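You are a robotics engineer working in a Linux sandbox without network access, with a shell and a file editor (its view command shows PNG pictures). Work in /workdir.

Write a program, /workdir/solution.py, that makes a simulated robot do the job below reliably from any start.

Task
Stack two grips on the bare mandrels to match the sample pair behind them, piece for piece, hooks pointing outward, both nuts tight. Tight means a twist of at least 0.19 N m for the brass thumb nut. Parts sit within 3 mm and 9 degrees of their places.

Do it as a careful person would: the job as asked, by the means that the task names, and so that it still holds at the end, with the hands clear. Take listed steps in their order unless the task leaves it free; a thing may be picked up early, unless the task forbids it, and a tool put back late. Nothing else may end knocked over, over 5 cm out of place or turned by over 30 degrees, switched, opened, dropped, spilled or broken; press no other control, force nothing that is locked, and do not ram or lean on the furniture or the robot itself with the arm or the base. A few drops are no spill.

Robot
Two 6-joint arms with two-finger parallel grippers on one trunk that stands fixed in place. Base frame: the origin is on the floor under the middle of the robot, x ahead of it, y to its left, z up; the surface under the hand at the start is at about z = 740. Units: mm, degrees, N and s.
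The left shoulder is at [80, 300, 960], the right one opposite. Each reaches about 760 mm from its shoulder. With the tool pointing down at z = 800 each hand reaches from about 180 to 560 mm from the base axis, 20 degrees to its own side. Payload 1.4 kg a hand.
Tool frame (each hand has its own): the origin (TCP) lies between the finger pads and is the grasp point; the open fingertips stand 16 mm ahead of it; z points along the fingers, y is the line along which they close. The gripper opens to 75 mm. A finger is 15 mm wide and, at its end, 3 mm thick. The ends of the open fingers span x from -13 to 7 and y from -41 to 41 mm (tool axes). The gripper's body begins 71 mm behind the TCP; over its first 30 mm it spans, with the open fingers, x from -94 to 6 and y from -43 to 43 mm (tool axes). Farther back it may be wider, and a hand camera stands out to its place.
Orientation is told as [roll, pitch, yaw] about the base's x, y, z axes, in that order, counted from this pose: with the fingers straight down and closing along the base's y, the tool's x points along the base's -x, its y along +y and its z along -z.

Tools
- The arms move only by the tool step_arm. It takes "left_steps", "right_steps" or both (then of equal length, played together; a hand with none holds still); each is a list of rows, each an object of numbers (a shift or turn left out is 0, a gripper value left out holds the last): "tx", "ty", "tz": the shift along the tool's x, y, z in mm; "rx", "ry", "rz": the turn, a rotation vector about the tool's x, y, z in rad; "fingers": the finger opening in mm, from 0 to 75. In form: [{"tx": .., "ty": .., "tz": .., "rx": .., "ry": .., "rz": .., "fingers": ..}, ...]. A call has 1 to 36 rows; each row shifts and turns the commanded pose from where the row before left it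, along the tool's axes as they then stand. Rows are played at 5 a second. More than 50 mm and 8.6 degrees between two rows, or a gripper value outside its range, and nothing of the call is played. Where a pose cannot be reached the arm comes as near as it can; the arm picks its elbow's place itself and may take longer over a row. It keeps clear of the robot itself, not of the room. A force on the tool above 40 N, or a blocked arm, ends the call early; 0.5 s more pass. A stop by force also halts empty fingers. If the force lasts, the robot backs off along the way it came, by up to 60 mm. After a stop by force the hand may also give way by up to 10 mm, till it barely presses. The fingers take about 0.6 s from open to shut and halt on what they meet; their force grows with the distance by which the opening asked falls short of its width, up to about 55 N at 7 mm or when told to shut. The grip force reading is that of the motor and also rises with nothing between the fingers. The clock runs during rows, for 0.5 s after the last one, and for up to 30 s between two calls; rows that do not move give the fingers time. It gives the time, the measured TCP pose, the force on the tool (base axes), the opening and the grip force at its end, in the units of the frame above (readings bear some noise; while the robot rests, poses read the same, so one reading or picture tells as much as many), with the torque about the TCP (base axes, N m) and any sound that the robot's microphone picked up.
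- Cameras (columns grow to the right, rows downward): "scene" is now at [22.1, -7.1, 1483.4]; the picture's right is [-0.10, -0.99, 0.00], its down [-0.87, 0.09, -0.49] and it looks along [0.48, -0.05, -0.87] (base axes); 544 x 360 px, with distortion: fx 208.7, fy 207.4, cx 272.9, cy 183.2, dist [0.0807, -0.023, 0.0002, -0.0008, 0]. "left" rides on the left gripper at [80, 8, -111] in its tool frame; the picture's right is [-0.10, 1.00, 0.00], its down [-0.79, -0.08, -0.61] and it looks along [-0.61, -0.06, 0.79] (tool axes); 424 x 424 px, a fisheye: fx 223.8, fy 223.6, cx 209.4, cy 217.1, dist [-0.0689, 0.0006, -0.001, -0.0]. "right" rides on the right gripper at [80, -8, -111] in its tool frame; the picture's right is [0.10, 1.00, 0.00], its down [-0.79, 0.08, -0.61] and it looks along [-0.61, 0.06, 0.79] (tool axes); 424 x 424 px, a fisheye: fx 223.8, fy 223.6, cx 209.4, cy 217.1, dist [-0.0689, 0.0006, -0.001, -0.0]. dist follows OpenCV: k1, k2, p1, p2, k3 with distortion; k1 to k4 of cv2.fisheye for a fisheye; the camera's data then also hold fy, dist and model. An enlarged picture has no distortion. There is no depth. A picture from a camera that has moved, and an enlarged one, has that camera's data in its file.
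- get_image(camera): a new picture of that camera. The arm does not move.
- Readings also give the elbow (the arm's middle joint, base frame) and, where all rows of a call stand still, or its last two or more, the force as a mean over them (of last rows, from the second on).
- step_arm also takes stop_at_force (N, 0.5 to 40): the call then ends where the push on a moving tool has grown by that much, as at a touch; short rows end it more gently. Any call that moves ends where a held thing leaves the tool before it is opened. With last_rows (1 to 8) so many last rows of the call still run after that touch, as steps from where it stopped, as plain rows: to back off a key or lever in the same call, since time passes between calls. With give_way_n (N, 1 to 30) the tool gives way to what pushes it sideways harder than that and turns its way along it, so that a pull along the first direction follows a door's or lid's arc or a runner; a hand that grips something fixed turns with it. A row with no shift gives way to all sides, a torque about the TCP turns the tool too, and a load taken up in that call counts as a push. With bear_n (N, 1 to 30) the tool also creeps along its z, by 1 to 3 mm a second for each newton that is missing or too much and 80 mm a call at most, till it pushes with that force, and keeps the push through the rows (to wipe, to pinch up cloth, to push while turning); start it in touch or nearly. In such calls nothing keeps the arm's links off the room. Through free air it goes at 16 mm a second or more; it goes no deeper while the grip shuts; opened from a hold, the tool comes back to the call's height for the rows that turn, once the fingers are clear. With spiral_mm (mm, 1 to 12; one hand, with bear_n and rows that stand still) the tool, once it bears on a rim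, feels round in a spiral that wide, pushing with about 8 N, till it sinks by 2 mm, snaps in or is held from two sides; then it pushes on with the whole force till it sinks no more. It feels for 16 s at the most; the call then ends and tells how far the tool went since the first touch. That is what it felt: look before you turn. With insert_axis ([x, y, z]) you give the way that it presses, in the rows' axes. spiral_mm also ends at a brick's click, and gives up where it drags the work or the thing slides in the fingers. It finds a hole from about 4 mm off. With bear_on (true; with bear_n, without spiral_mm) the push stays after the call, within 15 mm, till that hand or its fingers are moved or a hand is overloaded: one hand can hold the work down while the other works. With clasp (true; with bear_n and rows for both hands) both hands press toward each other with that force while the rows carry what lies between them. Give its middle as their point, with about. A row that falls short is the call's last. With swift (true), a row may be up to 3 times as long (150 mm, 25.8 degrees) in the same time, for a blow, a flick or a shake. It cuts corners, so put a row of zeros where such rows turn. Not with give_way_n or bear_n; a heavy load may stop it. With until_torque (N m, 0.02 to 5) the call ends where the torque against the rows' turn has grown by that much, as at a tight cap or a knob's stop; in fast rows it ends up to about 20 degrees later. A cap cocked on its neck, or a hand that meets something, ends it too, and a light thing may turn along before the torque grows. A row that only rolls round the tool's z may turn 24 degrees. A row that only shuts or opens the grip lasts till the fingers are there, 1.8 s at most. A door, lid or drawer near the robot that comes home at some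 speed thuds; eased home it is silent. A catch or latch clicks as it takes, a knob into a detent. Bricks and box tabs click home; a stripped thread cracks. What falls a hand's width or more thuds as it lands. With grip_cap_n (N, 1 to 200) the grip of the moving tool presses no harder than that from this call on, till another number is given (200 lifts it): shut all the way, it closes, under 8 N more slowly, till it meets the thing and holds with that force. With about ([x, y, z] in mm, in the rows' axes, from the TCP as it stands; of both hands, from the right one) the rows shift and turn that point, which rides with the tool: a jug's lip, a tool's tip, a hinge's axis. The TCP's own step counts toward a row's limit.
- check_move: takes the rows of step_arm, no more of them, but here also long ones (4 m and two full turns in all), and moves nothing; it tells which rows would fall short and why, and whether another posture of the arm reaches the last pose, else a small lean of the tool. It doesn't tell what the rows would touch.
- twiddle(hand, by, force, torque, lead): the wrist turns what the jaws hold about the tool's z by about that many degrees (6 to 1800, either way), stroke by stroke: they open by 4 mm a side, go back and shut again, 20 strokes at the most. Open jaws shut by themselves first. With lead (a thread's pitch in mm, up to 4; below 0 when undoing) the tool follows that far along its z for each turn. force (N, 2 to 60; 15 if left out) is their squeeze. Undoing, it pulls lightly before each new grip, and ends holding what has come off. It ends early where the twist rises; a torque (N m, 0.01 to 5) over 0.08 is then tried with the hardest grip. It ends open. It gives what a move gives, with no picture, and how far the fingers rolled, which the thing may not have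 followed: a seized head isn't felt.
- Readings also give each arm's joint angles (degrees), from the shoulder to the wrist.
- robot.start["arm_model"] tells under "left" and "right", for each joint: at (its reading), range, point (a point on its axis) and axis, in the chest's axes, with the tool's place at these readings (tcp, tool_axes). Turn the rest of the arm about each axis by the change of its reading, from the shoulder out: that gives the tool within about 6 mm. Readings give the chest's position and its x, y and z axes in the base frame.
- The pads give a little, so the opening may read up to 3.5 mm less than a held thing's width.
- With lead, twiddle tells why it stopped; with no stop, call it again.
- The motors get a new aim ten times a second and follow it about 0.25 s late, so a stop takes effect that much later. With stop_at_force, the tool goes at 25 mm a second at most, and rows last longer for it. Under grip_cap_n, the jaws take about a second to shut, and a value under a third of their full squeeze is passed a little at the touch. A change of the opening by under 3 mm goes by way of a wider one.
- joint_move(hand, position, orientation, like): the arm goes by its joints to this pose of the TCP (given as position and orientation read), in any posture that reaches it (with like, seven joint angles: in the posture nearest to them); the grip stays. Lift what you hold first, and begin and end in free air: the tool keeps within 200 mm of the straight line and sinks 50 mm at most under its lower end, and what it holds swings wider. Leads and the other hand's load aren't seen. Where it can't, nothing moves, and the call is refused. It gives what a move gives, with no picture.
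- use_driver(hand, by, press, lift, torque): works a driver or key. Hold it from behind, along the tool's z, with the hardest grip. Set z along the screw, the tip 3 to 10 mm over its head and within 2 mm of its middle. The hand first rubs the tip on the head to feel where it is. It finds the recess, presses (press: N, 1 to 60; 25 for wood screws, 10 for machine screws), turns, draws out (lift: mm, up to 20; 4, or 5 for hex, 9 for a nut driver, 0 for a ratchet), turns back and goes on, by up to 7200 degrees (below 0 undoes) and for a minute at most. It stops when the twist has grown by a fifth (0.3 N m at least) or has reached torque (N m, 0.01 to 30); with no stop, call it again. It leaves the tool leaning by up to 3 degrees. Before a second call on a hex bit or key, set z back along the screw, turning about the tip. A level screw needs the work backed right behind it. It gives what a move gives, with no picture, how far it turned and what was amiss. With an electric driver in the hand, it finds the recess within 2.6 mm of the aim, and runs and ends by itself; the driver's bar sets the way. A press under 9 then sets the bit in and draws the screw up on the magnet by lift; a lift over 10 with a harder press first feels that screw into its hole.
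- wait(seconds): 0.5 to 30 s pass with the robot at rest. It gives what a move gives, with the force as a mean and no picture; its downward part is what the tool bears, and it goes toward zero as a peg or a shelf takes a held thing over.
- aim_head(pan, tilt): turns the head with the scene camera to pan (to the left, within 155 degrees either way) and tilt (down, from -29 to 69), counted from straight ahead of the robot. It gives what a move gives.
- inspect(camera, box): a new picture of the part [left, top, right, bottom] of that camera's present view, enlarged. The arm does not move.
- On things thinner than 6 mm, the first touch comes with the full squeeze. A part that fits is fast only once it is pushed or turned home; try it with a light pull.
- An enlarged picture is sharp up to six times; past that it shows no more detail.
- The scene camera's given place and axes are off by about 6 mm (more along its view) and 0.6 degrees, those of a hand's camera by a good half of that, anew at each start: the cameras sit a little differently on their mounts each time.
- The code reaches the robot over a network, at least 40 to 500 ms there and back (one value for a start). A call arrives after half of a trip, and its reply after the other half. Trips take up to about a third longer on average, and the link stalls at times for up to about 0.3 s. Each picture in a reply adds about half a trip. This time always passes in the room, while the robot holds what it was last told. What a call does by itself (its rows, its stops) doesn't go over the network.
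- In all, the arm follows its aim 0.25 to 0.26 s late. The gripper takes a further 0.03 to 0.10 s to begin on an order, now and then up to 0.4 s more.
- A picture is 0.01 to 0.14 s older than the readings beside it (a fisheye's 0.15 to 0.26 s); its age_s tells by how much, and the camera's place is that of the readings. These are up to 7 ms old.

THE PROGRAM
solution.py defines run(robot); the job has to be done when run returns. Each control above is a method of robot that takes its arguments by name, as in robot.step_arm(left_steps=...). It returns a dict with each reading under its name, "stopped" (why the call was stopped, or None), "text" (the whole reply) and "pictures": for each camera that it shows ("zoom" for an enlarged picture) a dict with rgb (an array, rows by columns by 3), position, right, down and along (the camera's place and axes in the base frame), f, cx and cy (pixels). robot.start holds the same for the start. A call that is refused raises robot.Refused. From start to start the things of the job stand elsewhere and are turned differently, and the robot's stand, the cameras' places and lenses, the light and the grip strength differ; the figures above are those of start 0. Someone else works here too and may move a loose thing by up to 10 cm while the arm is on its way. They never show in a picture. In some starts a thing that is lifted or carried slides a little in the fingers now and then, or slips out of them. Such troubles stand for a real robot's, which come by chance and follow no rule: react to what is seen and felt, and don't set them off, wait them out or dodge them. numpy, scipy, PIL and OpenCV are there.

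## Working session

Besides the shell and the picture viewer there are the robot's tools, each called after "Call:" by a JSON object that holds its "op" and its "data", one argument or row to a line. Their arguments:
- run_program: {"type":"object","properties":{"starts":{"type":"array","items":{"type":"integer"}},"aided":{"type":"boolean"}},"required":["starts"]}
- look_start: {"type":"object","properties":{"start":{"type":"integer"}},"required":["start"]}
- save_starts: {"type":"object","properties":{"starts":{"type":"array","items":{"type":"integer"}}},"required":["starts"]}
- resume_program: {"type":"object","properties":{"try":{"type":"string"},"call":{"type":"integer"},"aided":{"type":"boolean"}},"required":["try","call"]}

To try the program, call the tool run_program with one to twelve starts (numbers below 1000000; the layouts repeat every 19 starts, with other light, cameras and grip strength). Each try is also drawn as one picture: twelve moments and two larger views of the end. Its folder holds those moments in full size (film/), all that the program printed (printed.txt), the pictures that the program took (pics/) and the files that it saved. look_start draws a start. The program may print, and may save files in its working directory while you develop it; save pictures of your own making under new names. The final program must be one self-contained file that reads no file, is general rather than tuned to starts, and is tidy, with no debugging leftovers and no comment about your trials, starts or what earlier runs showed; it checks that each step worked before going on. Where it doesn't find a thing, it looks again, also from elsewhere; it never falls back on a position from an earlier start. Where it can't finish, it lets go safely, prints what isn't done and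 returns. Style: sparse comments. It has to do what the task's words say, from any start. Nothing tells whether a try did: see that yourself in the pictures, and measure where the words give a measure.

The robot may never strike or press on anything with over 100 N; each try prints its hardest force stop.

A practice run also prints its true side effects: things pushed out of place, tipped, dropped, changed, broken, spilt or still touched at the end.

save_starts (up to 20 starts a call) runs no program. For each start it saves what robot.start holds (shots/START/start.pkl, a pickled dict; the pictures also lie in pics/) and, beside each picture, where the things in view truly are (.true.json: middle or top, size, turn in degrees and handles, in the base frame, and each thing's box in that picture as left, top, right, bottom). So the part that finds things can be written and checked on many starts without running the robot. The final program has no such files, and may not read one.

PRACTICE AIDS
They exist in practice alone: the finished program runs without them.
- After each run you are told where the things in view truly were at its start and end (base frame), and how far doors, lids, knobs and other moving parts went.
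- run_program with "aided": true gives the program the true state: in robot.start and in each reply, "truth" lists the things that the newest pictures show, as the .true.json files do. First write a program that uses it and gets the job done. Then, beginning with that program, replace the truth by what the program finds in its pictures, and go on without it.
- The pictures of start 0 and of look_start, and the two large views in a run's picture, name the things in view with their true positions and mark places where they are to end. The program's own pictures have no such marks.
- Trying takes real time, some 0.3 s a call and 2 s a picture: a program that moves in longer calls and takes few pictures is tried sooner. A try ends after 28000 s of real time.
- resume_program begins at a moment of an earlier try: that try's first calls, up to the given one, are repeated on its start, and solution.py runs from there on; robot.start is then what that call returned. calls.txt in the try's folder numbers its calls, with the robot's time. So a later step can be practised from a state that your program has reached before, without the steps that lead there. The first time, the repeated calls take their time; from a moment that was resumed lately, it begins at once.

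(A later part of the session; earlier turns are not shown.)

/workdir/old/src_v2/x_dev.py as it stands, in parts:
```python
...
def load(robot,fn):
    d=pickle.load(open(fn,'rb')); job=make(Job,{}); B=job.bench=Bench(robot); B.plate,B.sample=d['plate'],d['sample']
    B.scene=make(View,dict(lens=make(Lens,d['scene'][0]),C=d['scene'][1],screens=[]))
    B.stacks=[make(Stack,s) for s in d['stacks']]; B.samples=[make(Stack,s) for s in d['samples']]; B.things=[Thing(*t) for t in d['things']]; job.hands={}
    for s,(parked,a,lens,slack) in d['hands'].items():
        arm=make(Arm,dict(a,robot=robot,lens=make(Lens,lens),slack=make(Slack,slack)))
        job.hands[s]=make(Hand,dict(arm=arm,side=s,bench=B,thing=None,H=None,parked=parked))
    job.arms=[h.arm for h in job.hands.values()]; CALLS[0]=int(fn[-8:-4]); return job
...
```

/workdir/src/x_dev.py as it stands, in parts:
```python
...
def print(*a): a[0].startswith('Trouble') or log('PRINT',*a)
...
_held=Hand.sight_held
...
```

```bash
cd /workdir; cat src/h_plan.py; cat src/f_arm.py
```

```text
# ------------------------------------------------------------------ planning

NO_WAY = math.inf
PAD = np.array([[6.0, 0, -8], [6.5, 0, 16], [-6, 0, 15.5], [-26, 0, -8]])
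HOVER = 24.0


def strain(margin):
    return 8 * math.exp(-margin / 7) if margin > 3 else NO_WAY


def risk(gap):
    return 14 * math.exp(-gap / 4) if gap > 0.5 else NO_WAY


def grip_pose(thing, T, angle, lean, low, along=0.0):
    """The hand astride a thing that lies at T, its fingertips `low` above the thing's underside."""
    turn = rot("z", yaw_of(T) + angle)
    points = apply(T, thing.body.points) @ turn
    pad = PAD @ tool_axes(0, lean).T
    tip = pad[:, 2].argmin()
    level = pad[tip, 2] + np.clip(np.ptp(points[:, 2]) - low - 1, 3, 8)
    section = np.mean([np.interp(level, edge[:, 2], edge[:, 0]) for edge in (pad[tip::-1], pad[tip:])])
    p = [points[:, 0].mean() + along - section, (points[:, 1].min() + points[:, 1].max()) / 2,
         points[:, 2].min() + low - pad[tip, 2]]
    return pose(turn @ tool_axes(0, lean), turn @ p)


def span(thing, H):
    """A thing's width between the fingers."""
    return np.ptp(apply(H, thing.body.points)[:, 1])


def pinched(thing, H, width):
    """Whether fingers that far apart can be holding a thing so."""
    points = apply(H, thing.body.points)
    flanks = points[[points[:, 1].argmin(), points[:, 1].argmax()], 1]
    pad = np.array([[x, z] for x in (-4, 4) for z in (-6, 4, 14)])
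    return abs(flanks.mean()) < 4 and abs(np.ptp(flanks) - width - 1.5) < 6 \
        and spatial.distance.cdist(pad, points[:, ::2]).min() < 6


def way_in(room, arm, G, thing, H, opening):
    """The cost of coming to G and of leaving it, and the two offsets from G through which that goes."""
    cost = strain(arm.margin(G))
    if cost == NO_WAY:
        return NO_WAY, None
    balls, load = hand_balls(arm.side, round(opening)), load_balls(thing, H)
    gap = room.gap(arm.side, G, balls, True)
    if risk(gap) == NO_WAY:
        return NO_WAY, None
    load = np.c_[apply(G, load[:, :3]), load[:, 3]]
    snug = min(room.gaps(load).min(), 6) - 1
    rise, back = load[:, 2].max() + 45 - G[2, 3], G[:3, 2] / G[2, 2]
    best = NO_WAY, None
    for first, then in ((UP, UP), (UP, back), (back, back)):
        near = 12 * first
        far = near + 8 * first + (rise - 20) * then
        offsets = (near, (near + far) / 2, far)
        seen = in_view(arm.side, shifted(G, far), load[:, :3].mean(0))
        if seen and min(room.gaps(load + [*d, 0]).min() for d in offsets) > snug:
            least = min([gap] + [room.gap(arm.side, shifted(G, d), balls, True) + 0.1 * d[2] for d in offsets])
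            clear = room.gap(arm.side, shifted(G, far), balls)
            total = cost + risk(least) + risk(clear - 4) + strain(min(arm.margin(shifted(G, d)) for d in (near, far)))
            if total < best[0]:
                best = total, (near, far)
            if total < cost + risk(gap) + 0.3:
                break
    return best


class Grasp:
    """A way to take hold of a standing thing, with what speaks against it."""

    def __init__(self, arm, thing, angle, lean, low, along, play):
        self.arm, self.thing, self.play = arm, thing, play
        self.style, self.way = (angle, lean, low, along), None
        skew = 0 if thing.kind == NUT else abs(wrap(angle, 180))
        self.cost = (abs(lean - 20) / 15 + max(lean - 44, 0) / 3 + abs(along) / 2 + (10 - play) / 3
                     + min(skew / 12, 3 + (90 - skew) / 12) * (2 if thing.shape == "pommel" else 1)
                     + abs(low - usual_low(thing)) / 10)

    def pose(self, T=None):
        return grip_pose(self.thing, self.thing.T if T is None else T, *self.style)

    def weigh(self, room, T=None):
        T = self.thing.T if T is None else T
        G = self.pose(T)
        if reach_margin(self.arm.side, G) < -12:
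            return NO_WAY
        self.H = inv(G) @ T
        self.opening = min(span(self.thing, self.H) + 2 * self.play, OPEN)
        cost, self.way = way_in(room, self.arm, G, self.thing, self.H, self.opening)
        cost += 6 * sum(alike(X, G, 30, 12) for X in self.arm.failures)
        return self.cost + cost + abs(wrap(heading_of(G) - azimuth(self.arm.side, T[:3, 3]))) / 90


class Tumble(Grasp):
    """A way to take hold of a fallen thing from which a change of lean sets it down with `down` downward."""

    def __init__(self, arm, thing, down, angle, lean, along, play):
        self.arm, self.thing, self.play = arm, thing, play
        self.style, self.way = (down, angle, lean, along), None
        self.cost = abs(lean - 10) / 30 + abs(along) / 3 + (10 - play) / 3
        self.cost += footing(arm.side, thing, inv(self.pose()) @ thing.T, [down])[0]

    def pose(self, T=None):
        T = self.thing.T if T is None else T
        down, angle, lean, along = self.style
        way, body = T[:3, :3] @ down, self.thing.body
        R = tool_axes(math.degrees(math.atan2(way[1], way[0])) + angle, lean)
        points = apply(T, body.points)
        p = apply(T, core_of(self.thing) + along * np.array(down)) - 9 * R[:, 2]
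        p += R[:, 1] * (((points - p) @ R[:, 1]).min() + np.ptp(points @ R[:, 1]) / 2)
        return pose(R, p + UP * max(points[:, 2].min() + 3 - (p + PAD @ R.T)[:, 2].min(), 0))


def core_of(thing):
    return np.array([6.0, 0, 21] if thing.shape == "pommel" else [0, 0, thing.body.height / 2])


def rests(thing):
    """What may point down when a thing is set down; one on its head is righted by way of its back."""
    return [STANDING, (-1, 0, 0) if thing.sided else (0, 0, 1)]


def footing(side, thing, H, downs=()):
    """The best way to set a held thing down: its cost, the level frame under it in the tool's axes, and its rest."""
    balls, points = hand_balls(side, round(span(thing, H) + 16)), apply(H, thing.body.points)
    tips, size, ways = balls[:, 2] > -40, np.ptp(thing.body.points, axis=0), []
    for down, loss in [(down, 12 * abs(down[0])) for down in downs or rests(thing)] + [(-thing.T[2, :3], 25)]:
        rest, d = resting(thing.body, down), H[:3, :3] @ down
        tipping = math.degrees(math.atan2(26, size[2]) if abs(down[2]) > 0.5 else math.atan2(0.7 * size[2], size[0]))
        ideal, aside = math.degrees(math.atan2(d[0], d[2])), math.degrees(math.asin(np.clip(d[1], -1, 1)))
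        for lean in (np.clip(ideal, -42, 58), *range(-42, 59, 4)):
            R, tilt = rot("y", lean - ideal) @ H[:3, :3] @ rest[:3, :3].T, abs(wrap(lean - ideal))
            heights, foot = balls[:, :3] @ R[:, 2] - balls[:, 3], (points @ R[:, 2]).min()
            ground = min(foot, heights[tips].min() - 1)
            cost = (loss + 10 * (tilt / (0.6 * tipping)) ** 2 + tilt / 20 + abs(aside) / 10 + (foot - ground) / 3
                    + risk(heights[~tips].min() - ground - 4))
            ways.append((cost, pose(R, H[:3, 3] + R[:, 2] * (ground - H[:3, 3] @ R[:, 2])), rest))
    return min(ways, key=lambda way: way[0])


def usual_low(thing):
    return {"ring": 3.0, "nut": 3.5, "ferrule": 4.5, "long block": 10.0}.get(thing.shape, 7.0)


LEANS = (10, 20, 25, 30, 35, 40, 44, 48, 51)


def any_grasps(arms, thing):
    if not thing.upright:
        downs = [down for down in rests(thing) if abs(thing.T[2, :3] @ down) < 0.99]
        return [Tumble(arm, thing, *style) for arm in arms for style in itertools.product(
            downs, (0, 180), range(-40, 51, 10), (0, -5) if thing.body.height > 20 else (0,), (10, 5))]
    low, height = usual_low(thing), thing.body.height
    postures = [(lean, low) for lean in (0, *LEANS)]
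    if height > 20:
        postures += [(lean, height - 14) for lean in (20, 35, 48, 54, 58)]
    offsets = (0,) if thing.kind == NUT else (0, 4, -4, -7)
    return [Grasp(arm, thing, angle, lean, low, along, play) for arm in arms for angle in range(0, 360, 15)
            for lean, low in postures for along in offsets[:2 if angle % 180 else 4] for play in (10, 5)
            if abs(wrap(yaw_of(thing.T) + angle - azimuth(arm.side, thing.middle))) < 125]


def cheapest(options, weigh, count=1, limit=NO_WAY):
    """The few options of least weight, as pairs of weight and option; none weighs less than its cost."""
    found = []
    for option in sorted(options, key=lambda o: o.cost):
        if option.cost >= (found[-1][0] if len(found) == count else limit):
            break
        weight = weigh(option)
        if weight < limit:
            found = sorted(found + [(weight, option)], key=lambda f: f[0])[:count]
    return found


def threading(room, arm, stack, thing, H, spare=0):
    """The cost of threading a held thing, its yaw on the mandrel and how far it can be lowered."""
    balls = hand_balls(arm.side, round(span(thing, H) + 12))
    full = TIP_Z - stack.seat(stack.kinds.index(thing.kind, stack.count))
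    yaws = {"pommel": (0,), "nut": range(0, 360, 15)}.get(thing.shape, (0, 180))
    best = NO_WAY, None, None
    for yaw in yaws:
        X = stack.foot @ at(z=TIP_Z, yaw=yaw) @ inv(H)
        if reach_margin(arm.side, X) < -12:
            continue
        cost = strain(arm.margin(shifted(X, HOVER * UP)) + 2 - spare) + max(180 - tilt_of(X) - 30, 0) / 2
        if thing.kind == NUT:
            cost += abs(wrap(yaw_of(X) - 90 * SIDES[arm.side])) / 60
        depth = min(full, (64 + H[2, 3]) / max(-H[2, 2], 0.3))
        for d in np.linspace(0, depth, 5):
            low = shifted(X, -d * UP)
            if arm.margin(low) < 2 + spare or room.gap(arm.side, low, balls) < 10 + spare:
                depth = d - depth / 4
                break
        cost += (full - depth) / 30 if depth >= min(full, 40) else NO_WAY
        if cost < best[0]:
            best = cost, yaw, depth
    return best


def direct_grasps(room, arms, stack, thing):
    """The grasps with which a standing thing can go straight onto the stack; their cost includes the threading."""
    grasps = []
    for arm in arms:
        for lean in LEANS[:-2]:
            for angle in (0,) if thing.kind == NUT else (0, 180):
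                low = usual_low(thing)
                cost = threading(room, arm, stack, thing, inv(grip_pose(thing, np.eye(4), angle, lean, low)), 4)[0]
                for turn in range(0, 360, 15) if thing.kind == NUT else (angle,):
                    for along, play in ((0, 10), (0, 5), (4, 5), (-4, 5))[:2 if thing.kind == NUT else 4]:
                        grasps.append(Grasp(arm, thing, turn, lean, low, along, play))
                        grasps[-1].cost += cost
    return [g for g in grasps if g.cost < NO_WAY]


class TipGuess:
    """Odds on where a mandrel's tip truly is, beside the place at which the hand's camera shows it."""

    PLACES = np.mgrid[-4:4.1:0.25, -4:4.1:0.25].reshape(2, -1).T

    def __init__(self, found_before, play):
        self.play = np.array(play)
        likeliest = sum(found_before, np.zeros(2)) / (len(found_before) + 0.7)
        self.odds = np.exp(-np.linalg.norm(self.PLACES - likeliest, axis=1) / 0.7)

    def caught(self, aside):
        return 1 / (1 + (((self.PLACES - aside) / self.play) ** 2).sum(1) ** 2)

    def best(self):
        return max(self.PLACES, key=lambda aside: self.odds @ self.caught(aside))

    def missed(self, aside):
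        self.odds *= 1 - 0.9 * self.caught(aside)


class Spot:
    """A level place on which to put a held thing down."""

    def __init__(self, T, cost):
        self.T, self.cost, self.way = T, cost, None


def awkwardness(side, G):
    p = G[:3, 3]
    return (abs(wrap(heading_of(G) - azimuth(side, p))) / 90) ** 2 + strain(reach_margin(side, G) - 10) \
        + max(350 - math.hypot(p[0] - 60, p[1] - 300 * SIDES[side]), 0) / 25


def put_down(room, plate, arm, thing, H, takers=()):
    """The best free spot for a held thing: one from which it can be righted, or one of the `takers` gets it."""
    doubt, foot, rest = footing(arm.side, thing, H)
    put = copy.copy(thing).lay(shifted(rest, TABLE_Z * UP), [])
    if not put.upright:
        takers = any_grasps([arm], put)
    elif thing.kind == NUT:
        takers = [g for g in takers if g.style[0] % 90 == 0]
    lie = shifted(put.T, -TABLE_Z * UP)
    takers = [(g, g.pose(lie)) for g in sorted(takers, key=lambda g: g.cost) if g.play == 10][:4]
    spots, reach = [], np.linalg.norm(apply(rest, thing.body.points)[:, :2], axis=1).max() + min(doubt, 10)
    for x in range(280, 530, 35):
        for y in plate[1, 3] + np.arange(-440, 441, 40):
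            free = room.gaps(np.array([x, y, TABLE_Z, reach]))
            if free < 22 or math.hypot(x - 60, y - 300 * SIDES[arm.side]) > 640:
                continue
            for yaw in range(0, 360, 30):
                T = at(x, y, TABLE_Z, yaw)
                cost = awkwardness(arm.side, T @ inv(foot)) + 40 / free + abs(y - plate[1, 3]) / 400
                if cost < NO_WAY:
                    onward = min([g.cost + awkwardness(g.arm.side, T @ G) for g, G in takers] + [40])
                    spots.append(Spot(T, cost + onward * bool(takers)))

    def weigh(spot):
        cost, spot.way = way_in(room, arm, spot.T @ inv(foot), thing, H, span(thing, H) + 16)
        if takers and cost < NO_WAY:
            cost += min([g.weigh(room, spot.T @ lie) - g.cost for g, _ in takers] + [40])
        return spot.cost + cost

    spots.sort(key=lambda s: s.cost)
    return (cheapest(spots[:80], weigh) or cheapest(spots[80::7], weigh) or [(NO_WAY, None)])[0]


def drag_way(room, arms, thing):
    """The best way to draw a thing to where it can be grasped: arm, first and last pose, and offset to come by."""
    top = apply(thing.T, thing.body.points)
    top = top[top[:, 2] > top[:, 2].max() - 3].mean(0)
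    tips = np.vstack([body.V[-2:].reshape(-1, 3) for body in FINGERS.values()])
    load = np.c_[apply(thing.T, thing.body.points[::3]), np.zeros(len(thing.body.points[::3]))]
    snug = min(room.gaps(load).min() - 1, 5)
    postures = []
    for arm in arms:
        for aside, lean, roll, beyond in itertools.product((0, -20, 20, -50, 50), (0, 20, 40, 50, 55, 59, 63),
                                                           range(-90, 91, 30), (4, -5)):
            R = tool_axes(azimuth(arm.side, top) + aside, lean) @ rot("z", roll)
            low = tips @ R.T
            G = pose(R, top + beyond * outward(arm.side, top) - low[low[:, 2] < low[:, 2].min() + 1].mean(0))
            back = 30 * unit(UP - outward(arm.side, top))
            cost = min(arm.margin(G), arm.margin(shifted(G, back)))
            cost = strain(cost + 1) + lean / 30 + abs(roll) / 90 + abs(aside) / 50 + (4 - beyond) * 0.7
            if cost < NO_WAY and in_view(arm.side, shifted(G, back), thing.middle):
                postures.append((cost + risk(room.gap(arm.side, G, hand_balls(arm.side, 0)) - 3), arm, G, back))
    postures = sorted((p for p in postures if p[0] < NO_WAY), key=lambda p: p[0])[:12]
    best = NO_WAY, None
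    for turn in range(0, 360, 30) if postures else ():
        d = rot("z", turn) @ [70.0, 0, 0]
        steps = [d * t for t in (0.25, 0.5, 0.75, 1)]
        if min(room.gaps(load + [*s, 0]).min() for s in steps) < snug:
            continue
        for cost, arm, G, back in postures:
            cost += strain(arm.margin(shifted(G, d))) + 2 * d @ outward(arm.side, top) / 70
            cost += risk(min(room.gap(arm.side, shifted(G, s), hand_balls(arm.side, 0)) for s in steps) - 3)
            if cost < best[0]:
                there = Thing(thing.kind, shifted(thing.T, d))
                cost += (cheapest(any_grasps(arms, there), lambda g: g.weigh(room), limit=15) or [(30,)])[0][0]
                best = min(best, (cost, (arm, G, shifted(G, d), back)), key=lambda b: b[0])
                break
    return best[1]


def nut_grip(stack, heading, lean):
    T = stack.piece(-1)[1]
    return grip_pose(Thing(NUT, T), T, heading - yaw_of(T), lean, 5.0)


def off_nut(stack, heading, lean):
    return shifted(nut_grip(stack, heading, lean), rot("z", heading) @ [-35, 0, 12])


def nut_stroke(room, arms, stack):
    """The arm, its lean, and the first and last heading of the best stroke for turning a nut down."""
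    best = -NO_WAY, None
    for arm in arms:
        for lean in (15, 20, 25, 30, 35):
            first = None
            for heading in range(120, -121, -5):
                G = nut_grip(stack, heading, lean)
                if arm.margin(G) > 9 and room.gap(arm.side, G, hand_balls(arm.side, 44)) > 12:
                    first = heading if first is None else min(first, heading + 150)
                    if first - heading >= 45:
                        worth = first - heading - 1.5 * lean
                        best = max(best, (worth, (arm, lean, first, heading)), key=lambda b: b[0])
                else:
                    first = None
    return best[1]


# -------------------------------------------------------------------- the arms

OPEN = 75.0
HAND_SHADE = 0.22       # by how much parts look darker from the hand than from the head
STICK = np.array([0.12, 0.38, 0.24, 0.25, 0.32, 0.28])      # by how many degrees a joint trails its aim
FINEST = np.array([0.05, 0.1, 0.1, 0.12, 0.12, 0.3])
# Sections of a finger: z, front and back x, inner face, outer face at the front and at the back.
FINGER = [(-32, 6.3, -48.3, 2.25, 17.2, 12.0), (-8, 6.0, -25.8, 0.5, 7.6, 5.0),
          (14.5, 7.4, -6.3, -0.1, 2.7, 0.7), (16, 5.6, -2.6, -0.05, 2.0, 2.0)]


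def finger(sign):
    rings = np.array([[[f, o, z], [b, ob, z], [b, i, z], [f, i, z]] for z, f, b, i, o, ob in FINGER])
    return Solid(rings if sign > 0 else (rings * [1, -1, 1])[:, ::-1], rims=False, gap=1.0, floor=False)


FINGERS = {1: finger(1), -1: finger(-1)}
PALM = Solid([oblong(z, 55, 60) + [-39, 0, 0] for z in (-101, -62)])


def fingers_at(T, opening):
    return [(body, T @ at(y=sign * opening / 2)) for sign, body in FINGERS.items()]


def read_pose(reply, side):
    roll, pitch, yaw = reply[side + "_orientation"]
    return pose(rot("z", yaw) @ rot("y", pitch) @ rot("x", roll) @ DOWN_TOOL, reply[side + "_position"])


def between(A, B, step, turn=6.0):
    """Poses on the straight way from A to B, without A."""
    n = max(1, math.ceil(np.linalg.norm(B[:3, 3] - A[:3, 3]) / step),
            math.ceil(angle_between(A[:3, :3], B[:3, :3]) / turn))
    w = logm(A[:3, :3].T @ B[:3, :3])
    return [pose(A[:3, :3] @ expm(w * k / n), A[:3, 3] + (B[:3, 3] - A[:3, 3]) * k / n) for k in range(1, n + 1)]


def reachable(side, T):
    """T, or the pose next to it that lies inside the arm's limits."""
    q, spare = joints_for(side, T)
    inside = np.clip(q, np.maximum(Q_LOW + 1, [-180, -180, 22, -180, -180, -180]), Q_HIGH - 1)
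    if np.all(inside == q) and wrist_room(q) > 2:
        return T
    inside[[1, 3]] -= (inside[2] - q[2]) / 2
    inside[3] += min(wrist_room(inside) - 2, 0)
    return chain(side, inside)[0]


def paced(poses, start, top=45.0):
    """Some of the poses, so spaced that the hand starts and ends gently."""
    chain_of = [start] + poses
    way = np.cumsum([max(np.linalg.norm(A[:3, 3] - B[:3, 3]), 5.6 * angle_between(A[:3, :3], B[:3, :3]))
                     for A, B in zip(chain_of, poses)])
    kept, last = [], 0.0
    for T, here, ahead in zip(poses, way, way[1:]):
        if ahead - last > min(top, 15 + 0.4 * min(last, way[-1] - here)):
            kept.append(T)
            last = here
    return kept + poses[-1:]


class Slack:
    """Kalman estimate of how the hand's true pose differs from the motors' reading.

    The state holds errors of the arm's foot, of the joints and of the tool, and a remainder that
    only holds near the posture in which it was last seen."""

    SIGMA = np.array([7, 7, 3, .7, .7, .4] + [1.5] * 6 + [1, 1, 1, .4, .4, .4] + [.8, .8, .8, .2, .2, .2])

    def __init__(self, side):
        self.side, self.foot = side, at(60, 300 * SIDES[side], 960)
        self.x, self.P, self.q = np.zeros(24), np.diag(self.SIGMA ** 2), np.zeros(6)

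    def fade(self, q):
        return np.r_[np.ones(18), np.full(6, math.exp(-np.linalg.norm(q - self.q) / 60))]

    def model(self, q, x):
        return moved(self.foot, x[:6]) @ inv(self.foot) @ moved(chain(self.side, q + x[6:12])[0], x[12:18] + x[18:])

    def true(self, T):
        q = joints_for(self.side, T)[0]
        return self.model(q, self.x * self.fade(q)) @ inv(chain(self.side, q)[0]) @ T

    def reading(self, T, rounds=3):
        X = T
        for _ in range(rounds):
            X = X @ inv(self.true(X)) @ T
        return pose(squared(X[:3, :3]), X[:3, 3])

    def predict(self, read, seen):
        """The state at this posture, and where a thing seen from the tool lies, with its derivative."""
        q = joints_for(self.side, read)[0]
        fade = self.fade(q)
        x, P = self.x * fade, self.P * np.outer(fade, fade) + np.diag(self.SIGMA ** 2 * (1 - fade ** 2))
        T = self.model(q, x) @ seen
        H = np.stack([offset(T, self.model(q, x + 0.01 * e) @ seen) / 0.01 for e in np.eye(24)], 1)
        return q, x, P, T, H

    def spread(self, read, seen):
        _, _, P, _, H = self.predict(read, seen)
        return np.sqrt(np.diag(H @ P @ H.T))

    def learn(self, read, seen, known, noise):
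        self.q, x, P, T, H = self.predict(read, seen)
        gain = P @ H.T @ np.linalg.inv(H @ P @ H.T + noise)
        self.x, self.P = x + gain @ offset(T, known), P - gain @ H @ P


class Arm:
    def __init__(self, robot, side):
        self.robot, self.side, self.slack = robot, side, Slack(side)
        self.take(robot.start)
        self.aim, self.aim_known = self.read, False
        self.opening = OPEN
        start = robot.start["pictures"][side]
        self.lens, self.given_mount = Lens(start), inv(self.read) @ camera_pose(start)
        self.mount_fix = np.eye(4)
        self.failures = []

    def take(self, reply):
        self.read = read_pose(reply, self.side)
        self.joints = [float(a) for a in reply[self.side + "_joint angles"]]
        self.width = reply[self.side + "_grip_width"]
        self.torque = np.array(reply[self.side + "_wrist_torque"])
        return reply

    @property
    def T(self):
        return self.slack.true(self.read)

    @property
    def lag(self):
        return np.linalg.norm(self.read[:3, 3] - self.aim[:3, 3])

    def margin(self, T):
        return reach_margin(self.side, self.slack.reading(T, 1))

    def play(self, aims, **options):
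        """Send the commanded pose through `aims`; tell why the call ended early, if it did."""
        rows = []
        for goal in aims:
            for T in between(self.aim, reachable(self.side, goal), 48.0, 8.3):
                D = inv(self.aim) @ T
                shift, turn = D[:3, 3].round(1), logm(D[:3, :3]).round(3)       # as finely as the robot takes them
                self.aim = self.aim @ pose(expm(turn), shift)
                values = [*shift, *turn, self.opening]
                rows.append(dict(zip(("tx", "ty", "tz", "rx", "ry", "rz", "fingers"), map(float, values))))
        for k in range(0, len(rows), 36):
            reply = self.take(self.robot.step_arm(**{self.side + "_steps": rows[k:k + 36]}, **options))
            self.aim_known &= "out of reach" not in reply["text"]
            if reply["stopped"]:
                self.aim, self.aim_known = self.read, False
                return reply["stopped"]
        return None

    def follow(self, path, **options):
        return self.play([self.slack.reading(T) for T in path], **options)

    def correct(self, T, step=6.0):
        """Go straight to T, aiming each joint that has to move so far ahead as its friction takes."""
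        path = [joints_for(self.side, X)[0] for X in between(self.read, self.slack.reading(T), step)]
        now, aim = (joints_for(self.side, X)[0] for X in (self.read, self.aim))
        way = np.sign(path[-1] - now)
        lead = way * np.clip(way * (aim - now), STICK, STICK + 0.3)
        lead = np.where(np.abs(path[-1] - now) > FINEST, lead, aim - path[-1])
        return self.play([chain(self.side, q + lead)[0] for q in path]) or ("it fell short" if self.lag > 25 else None)

    def settle(self, T, tolerance, tries, H=np.eye(4)):
        """Correct the hand's pose till the frame H on it is within `tolerance`, in its own axes, of its place."""
        for _ in range(tries):
            if np.all(np.abs(offset(T @ H, self.T @ H)) <= [*tolerance, 1.5, 1.5, 1.5]):
                break
            stop = self.correct(T)
            if stop:
                return stop
        return None

    def jump(self, T):
        self.aim = self.slack.reading(T)
        angles = Rotation.from_matrix(self.aim[:3, :3] @ DOWN_TOOL).as_euler("xyz", degrees=True)
        reply = self.robot.joint_move(hand=self.side, position=self.aim[:3, 3].tolist(), orientation=angles.tolist(),
                                      like=self.joints)
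        self.aim_known = not self.take(reply)["stopped"]

    def set_fingers(self, opening, rows=1, **options):
        self.opening = opening
        return self.play([self.aim] * rows, **options)

    def view_of(self, pic):
        view = View(pic)
        view.C, view.shade = self.T @ self.mount_fix @ inv(self.read) @ view.C, HAND_SHADE
        return view.behind(fingers_at(self.T, self.width) + [(PALM, self.T)])

    def wide(self):
        return self.view_of(picture(self.robot, self.side))

    def zoom(self, point, radius):
        d = apply(inv(self.T @ self.mount_fix @ self.given_mount), point)
        half = int(np.clip(self.lens.fx * math.atan2(radius, np.linalg.norm(d)), 30, 150))
        u, v = np.clip(self.lens.project(d), half, [self.lens.w - half, self.lens.h - half]).astype(int).tolist()
        return self.view_of(picture(self.robot, self.side, [u - half, v - half, u + half, v + half]))

    def learn(self, fit, known, sigma):
        """Use a fitted thing whose pose is known to within `sigma`, in base axes; give back its pose thereafter."""
        seen, axes = inv(self.T) @ fit.T, np.kron(np.eye(2), known[:3, :3])
        noise = np.linalg.inv(fit.info / 9 + 1e-6 * np.eye(6)) + axes.T @ np.diag(np.square(sigma)) @ axes
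        self.slack.learn(self.read, seen, known, noise)
        return self.T @ seen

    def find_fingers(self):
        """Learn where the camera truly sits from a picture of the open fingers."""
        view = self.zoom(apply(self.T, [0, 0, 3]), 58)
        view.screens = []
        body, T = Group(fingers_at(np.eye(4), OPEN)), self.T
        ray = unit(T[:3, 3] - view.C[:3, 3])
        fits = [refine([view], body, search(view, body, [shifted(T, d * ray)], 40, 1, 1)[0],
                       [4, 4, 4, .3, .3, .3], (3, 3, 2, 1.5, 1), T) for d in range(-15, 16, 3)]
        best = max(fits, key=lambda f: f.score)
        if best.score > 0.4:
            self.mount_fix = inv(best.T) @ T @ self.mount_fix
        return best.score > 0.4
```

```bash
cd /workdir; ls runs/050_start111 | grep -v -E '^(d[0-9]|k[0-9])' ; cat endmont.py; python3 - <<'E'
import pickle,glob
for d in sorted(glob.glob('runs/050_start*')):
    fs=sorted(glob.glob(d+'/k*_held.pkl')+glob.glob(d+'/k*_thing.pkl'))
    out=[]
    for f in fs[::-1][:200]:
        try: k=pickle.load(open(f,'rb'))
        except Exception as e: continue
        t=[t for t in k['truth'] if 'brass' in t['name'] and 'ring' in t['name'] and t['centre'][2]>860 and t['centre'][2]<886]
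        if t: out.append((f.split('/')[-1][1:5],t[0]))
    print(d, len(out))
    if out:
        print('  ',out[0]); print('  ',[(o[0],o[1].get('turn')) for o in out[::-1]][:14], out[0][1].get('turn'))
E
```

```text
calls.txt
film
film.png
log.txt
pics
printed.txt
solution.py
import glob,os,sys,re
from PIL import Image, ImageDraw
run=sys.argv[1]
ds=sorted(glob.glob(f'runs/{run}_start*'),key=lambda d:int(d.split('start')[1]))
W=240;H=330
M=Image.new('RGB',(W*8,H*((len(ds)+3)//4)))
for i,d in enumerate(ds):
    ps=sorted(glob.glob(d+'/pics/*_zoom.png'),key=lambda p:int(os.path.basename(p).split('_')[0]))[-2:]
    for j,p in enumerate(ps):
        im=Image.open(p).convert('RGB'); im.thumbnail((W,H))
        x,y=(i%4*2+j)*W,i//4*H
        M.paste(im,(x,y)); ImageDraw.Draw(M).text((x+3,y+3),d.split('start')[1]+' '+os.path.basename(p),fill='yellow')
M.save(f'/tmp/end_{run}.png'); print(M.size, Image.open(p).size)
runs/050_start102 56
   ('0784', {'name': 'brass end ring', 'centre': [495.0, 161.0, 880.0], 'size': [36.0, 28.0, 8.0], 'yaw': -90.0, 'tilt': 0, 'foot_top_z': [876.0, 884.0]})
   [('0351', None), ('0353', None), ('0358', None), ('0360', None), ('0368', None), ('0370', None), ('0376', None), ('0378', None), ('0381', None), ('0390', None), ('0565', None), ('0567', None), ('0573', None), ('0575', None)] None
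runs/050_start103 5
   ('0780', {'name': 'brass end ring', 'centre': [495.0, 61.0, 879.0], 'size': [36.0, 28.0, 8.0], 'yaw': 90.0, 'tilt': 0, 'foot_top_z': [875.0, 883.0]})
   [('0768', None), ('0770', None), ('0775', None), ('0777', None), ('0780', None)] None
runs/050_start104 6
   ('0829', {'name': 'brass end ring', 'centre': [495.0, 11.0, 879.0], 'size': [36.0, 28.0, 8.0], 'yaw': 90.0, 'tilt': 0, 'foot_top_z': [875.0, 883.0]})
   [('0803', None), ('0806', None), ('0814', None), ('0816', None), ('0819', None), ('0829', None)] None
runs/050_start105 9
   ('0753', {'name': 'brass end ring', 'centre': [496.0, 111.0, 879.0], 'size': [36.0, 28.0, 8.0], 'yaw': 90.0, 'tilt': 0, 'foot_top_z': [875.0, 883.0]})
   [('0722', None), ('0725', None), ('0731', None), ('0733', None), ('0741', None), ('0743', None), ('0748', None), ('0750', None), ('0753', None)] None
runs/050_start106 5
   ('0792', {'name': 'brass end ring', 'centre': [495.0, 60.0, 879.0], 'size': [36.0, 28.0, 8.0], 'yaw': 89.0, 'tilt': 0, 'foot_top_z': [875.0, 883.0]})
   [('0778', None), ('0780', None), ('0787', None), ('0789', None), ('0792', None)] None
runs/050_start107 28
   ('0756', {'name': 'brass end ring', 'centre': [495.0, 61.0, 880.0], 'size': [36.0, 28.0, 8.0], 'yaw': -90.0, 'tilt': 0, 'foot_top_z': [876.0, 884.0]})
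   [('0512', None), ('0514', None), ('0521', None), ('0523', None), ('0526', None), ('0657', None), ('0659', None), ('0664', None), ('0666', None), ('0674', None), ('0676', None), ('0681', None), ('0683', None), ('0686', None)] None
runs/050_start108 6
   ('0917', {'name': 'brass end ring', 'centre': [495.0, 60.0, 879.0], 'size': [36.0, 28.0, 8.0], 'yaw': -90.0, 'tilt': 0, 'foot_top_z': [875.0, 883.0]})
   [('0892', None), ('0894', None), ('0902', None), ('0904', None), ('0907', None), ('0917', None)] None
runs/050_start109 53
   ('0752', {'name': 'brass end ring', 'centre': [494.0, 110.0, 880.0], 'size': [36.0, 28.0, 8.0], 'yaw': 90.0, 'tilt': 0, 'foot_top_z': [876.0, 884.0]})
   [('0368', None), ('0370', None), ('0375', None), ('0377', None), ('0385', None), ('0388', None), ('0393', None), ('0395', None), ('0398', None), ('0527', None), ('0529', None), ('0535', None), ('0537', None), ('0545', None)] None
runs/050_start110 5
   ('0786', {'name': 'brass end ring', 'centre': [495.0, 9.0, 879.0], 'size': [36.0, 28.0, 8.0], 'yaw': 90.0, 'tilt': 0, 'foot_top_z': [875.0, 883.0]})
   [('0773', None), ('0776', None), ('0781', None), ('0783', None), ('0786', None)] None
runs/050_start111 14
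   ('0746', {'name': 'brass end ring', 'centre': [495.0, 161.0, 879.0], 'size': [36.0, 28.0, 8.0], 'yaw': -90.0, 'tilt': 0, 'foot_top_z': [875.0, 883.0]})
   [('0668', None), ('0671', None), ('0678', None), ('0680', None), ('0688', None), ('0690', None), ('0697', None), ('0699', None), ('0702', None), ('0710', None), ('0720', None), ('0730', None), ('0738', None), ('0746', None)] None
runs/050_start112 45
   ('0819', {'name': 'brass end ring', 'centre': [495.0, 112.0, 880.0], 'size': [36.0, 28.0, 8.0], 'yaw': 90.0, 'tilt': 0, 'foot_top_z': [876.0, 884.0]})
   [('0490', None), ('0492', None), ('0497', None), ('0499', None), ('0507', None), ('0509', None), ('0514', None), ('0516', None), ('0519', None), ('0639', None), ('0642', None), ('0651', None), ('0653', None), ('0661', None)] None
runs/050_start113 5
   ('0729', {'name': 'brass end ring', 'centre': [496.0, 9.0, 879.0], 'size': [36.0, 28.0, 8.0], 'yaw': -90.0, 'tilt': 0, 'foot_top_z': [875.0, 883.0]})
   [('0717', None), ('0719', None), ('0724', None), ('0726', None), ('0729', None)] None
```

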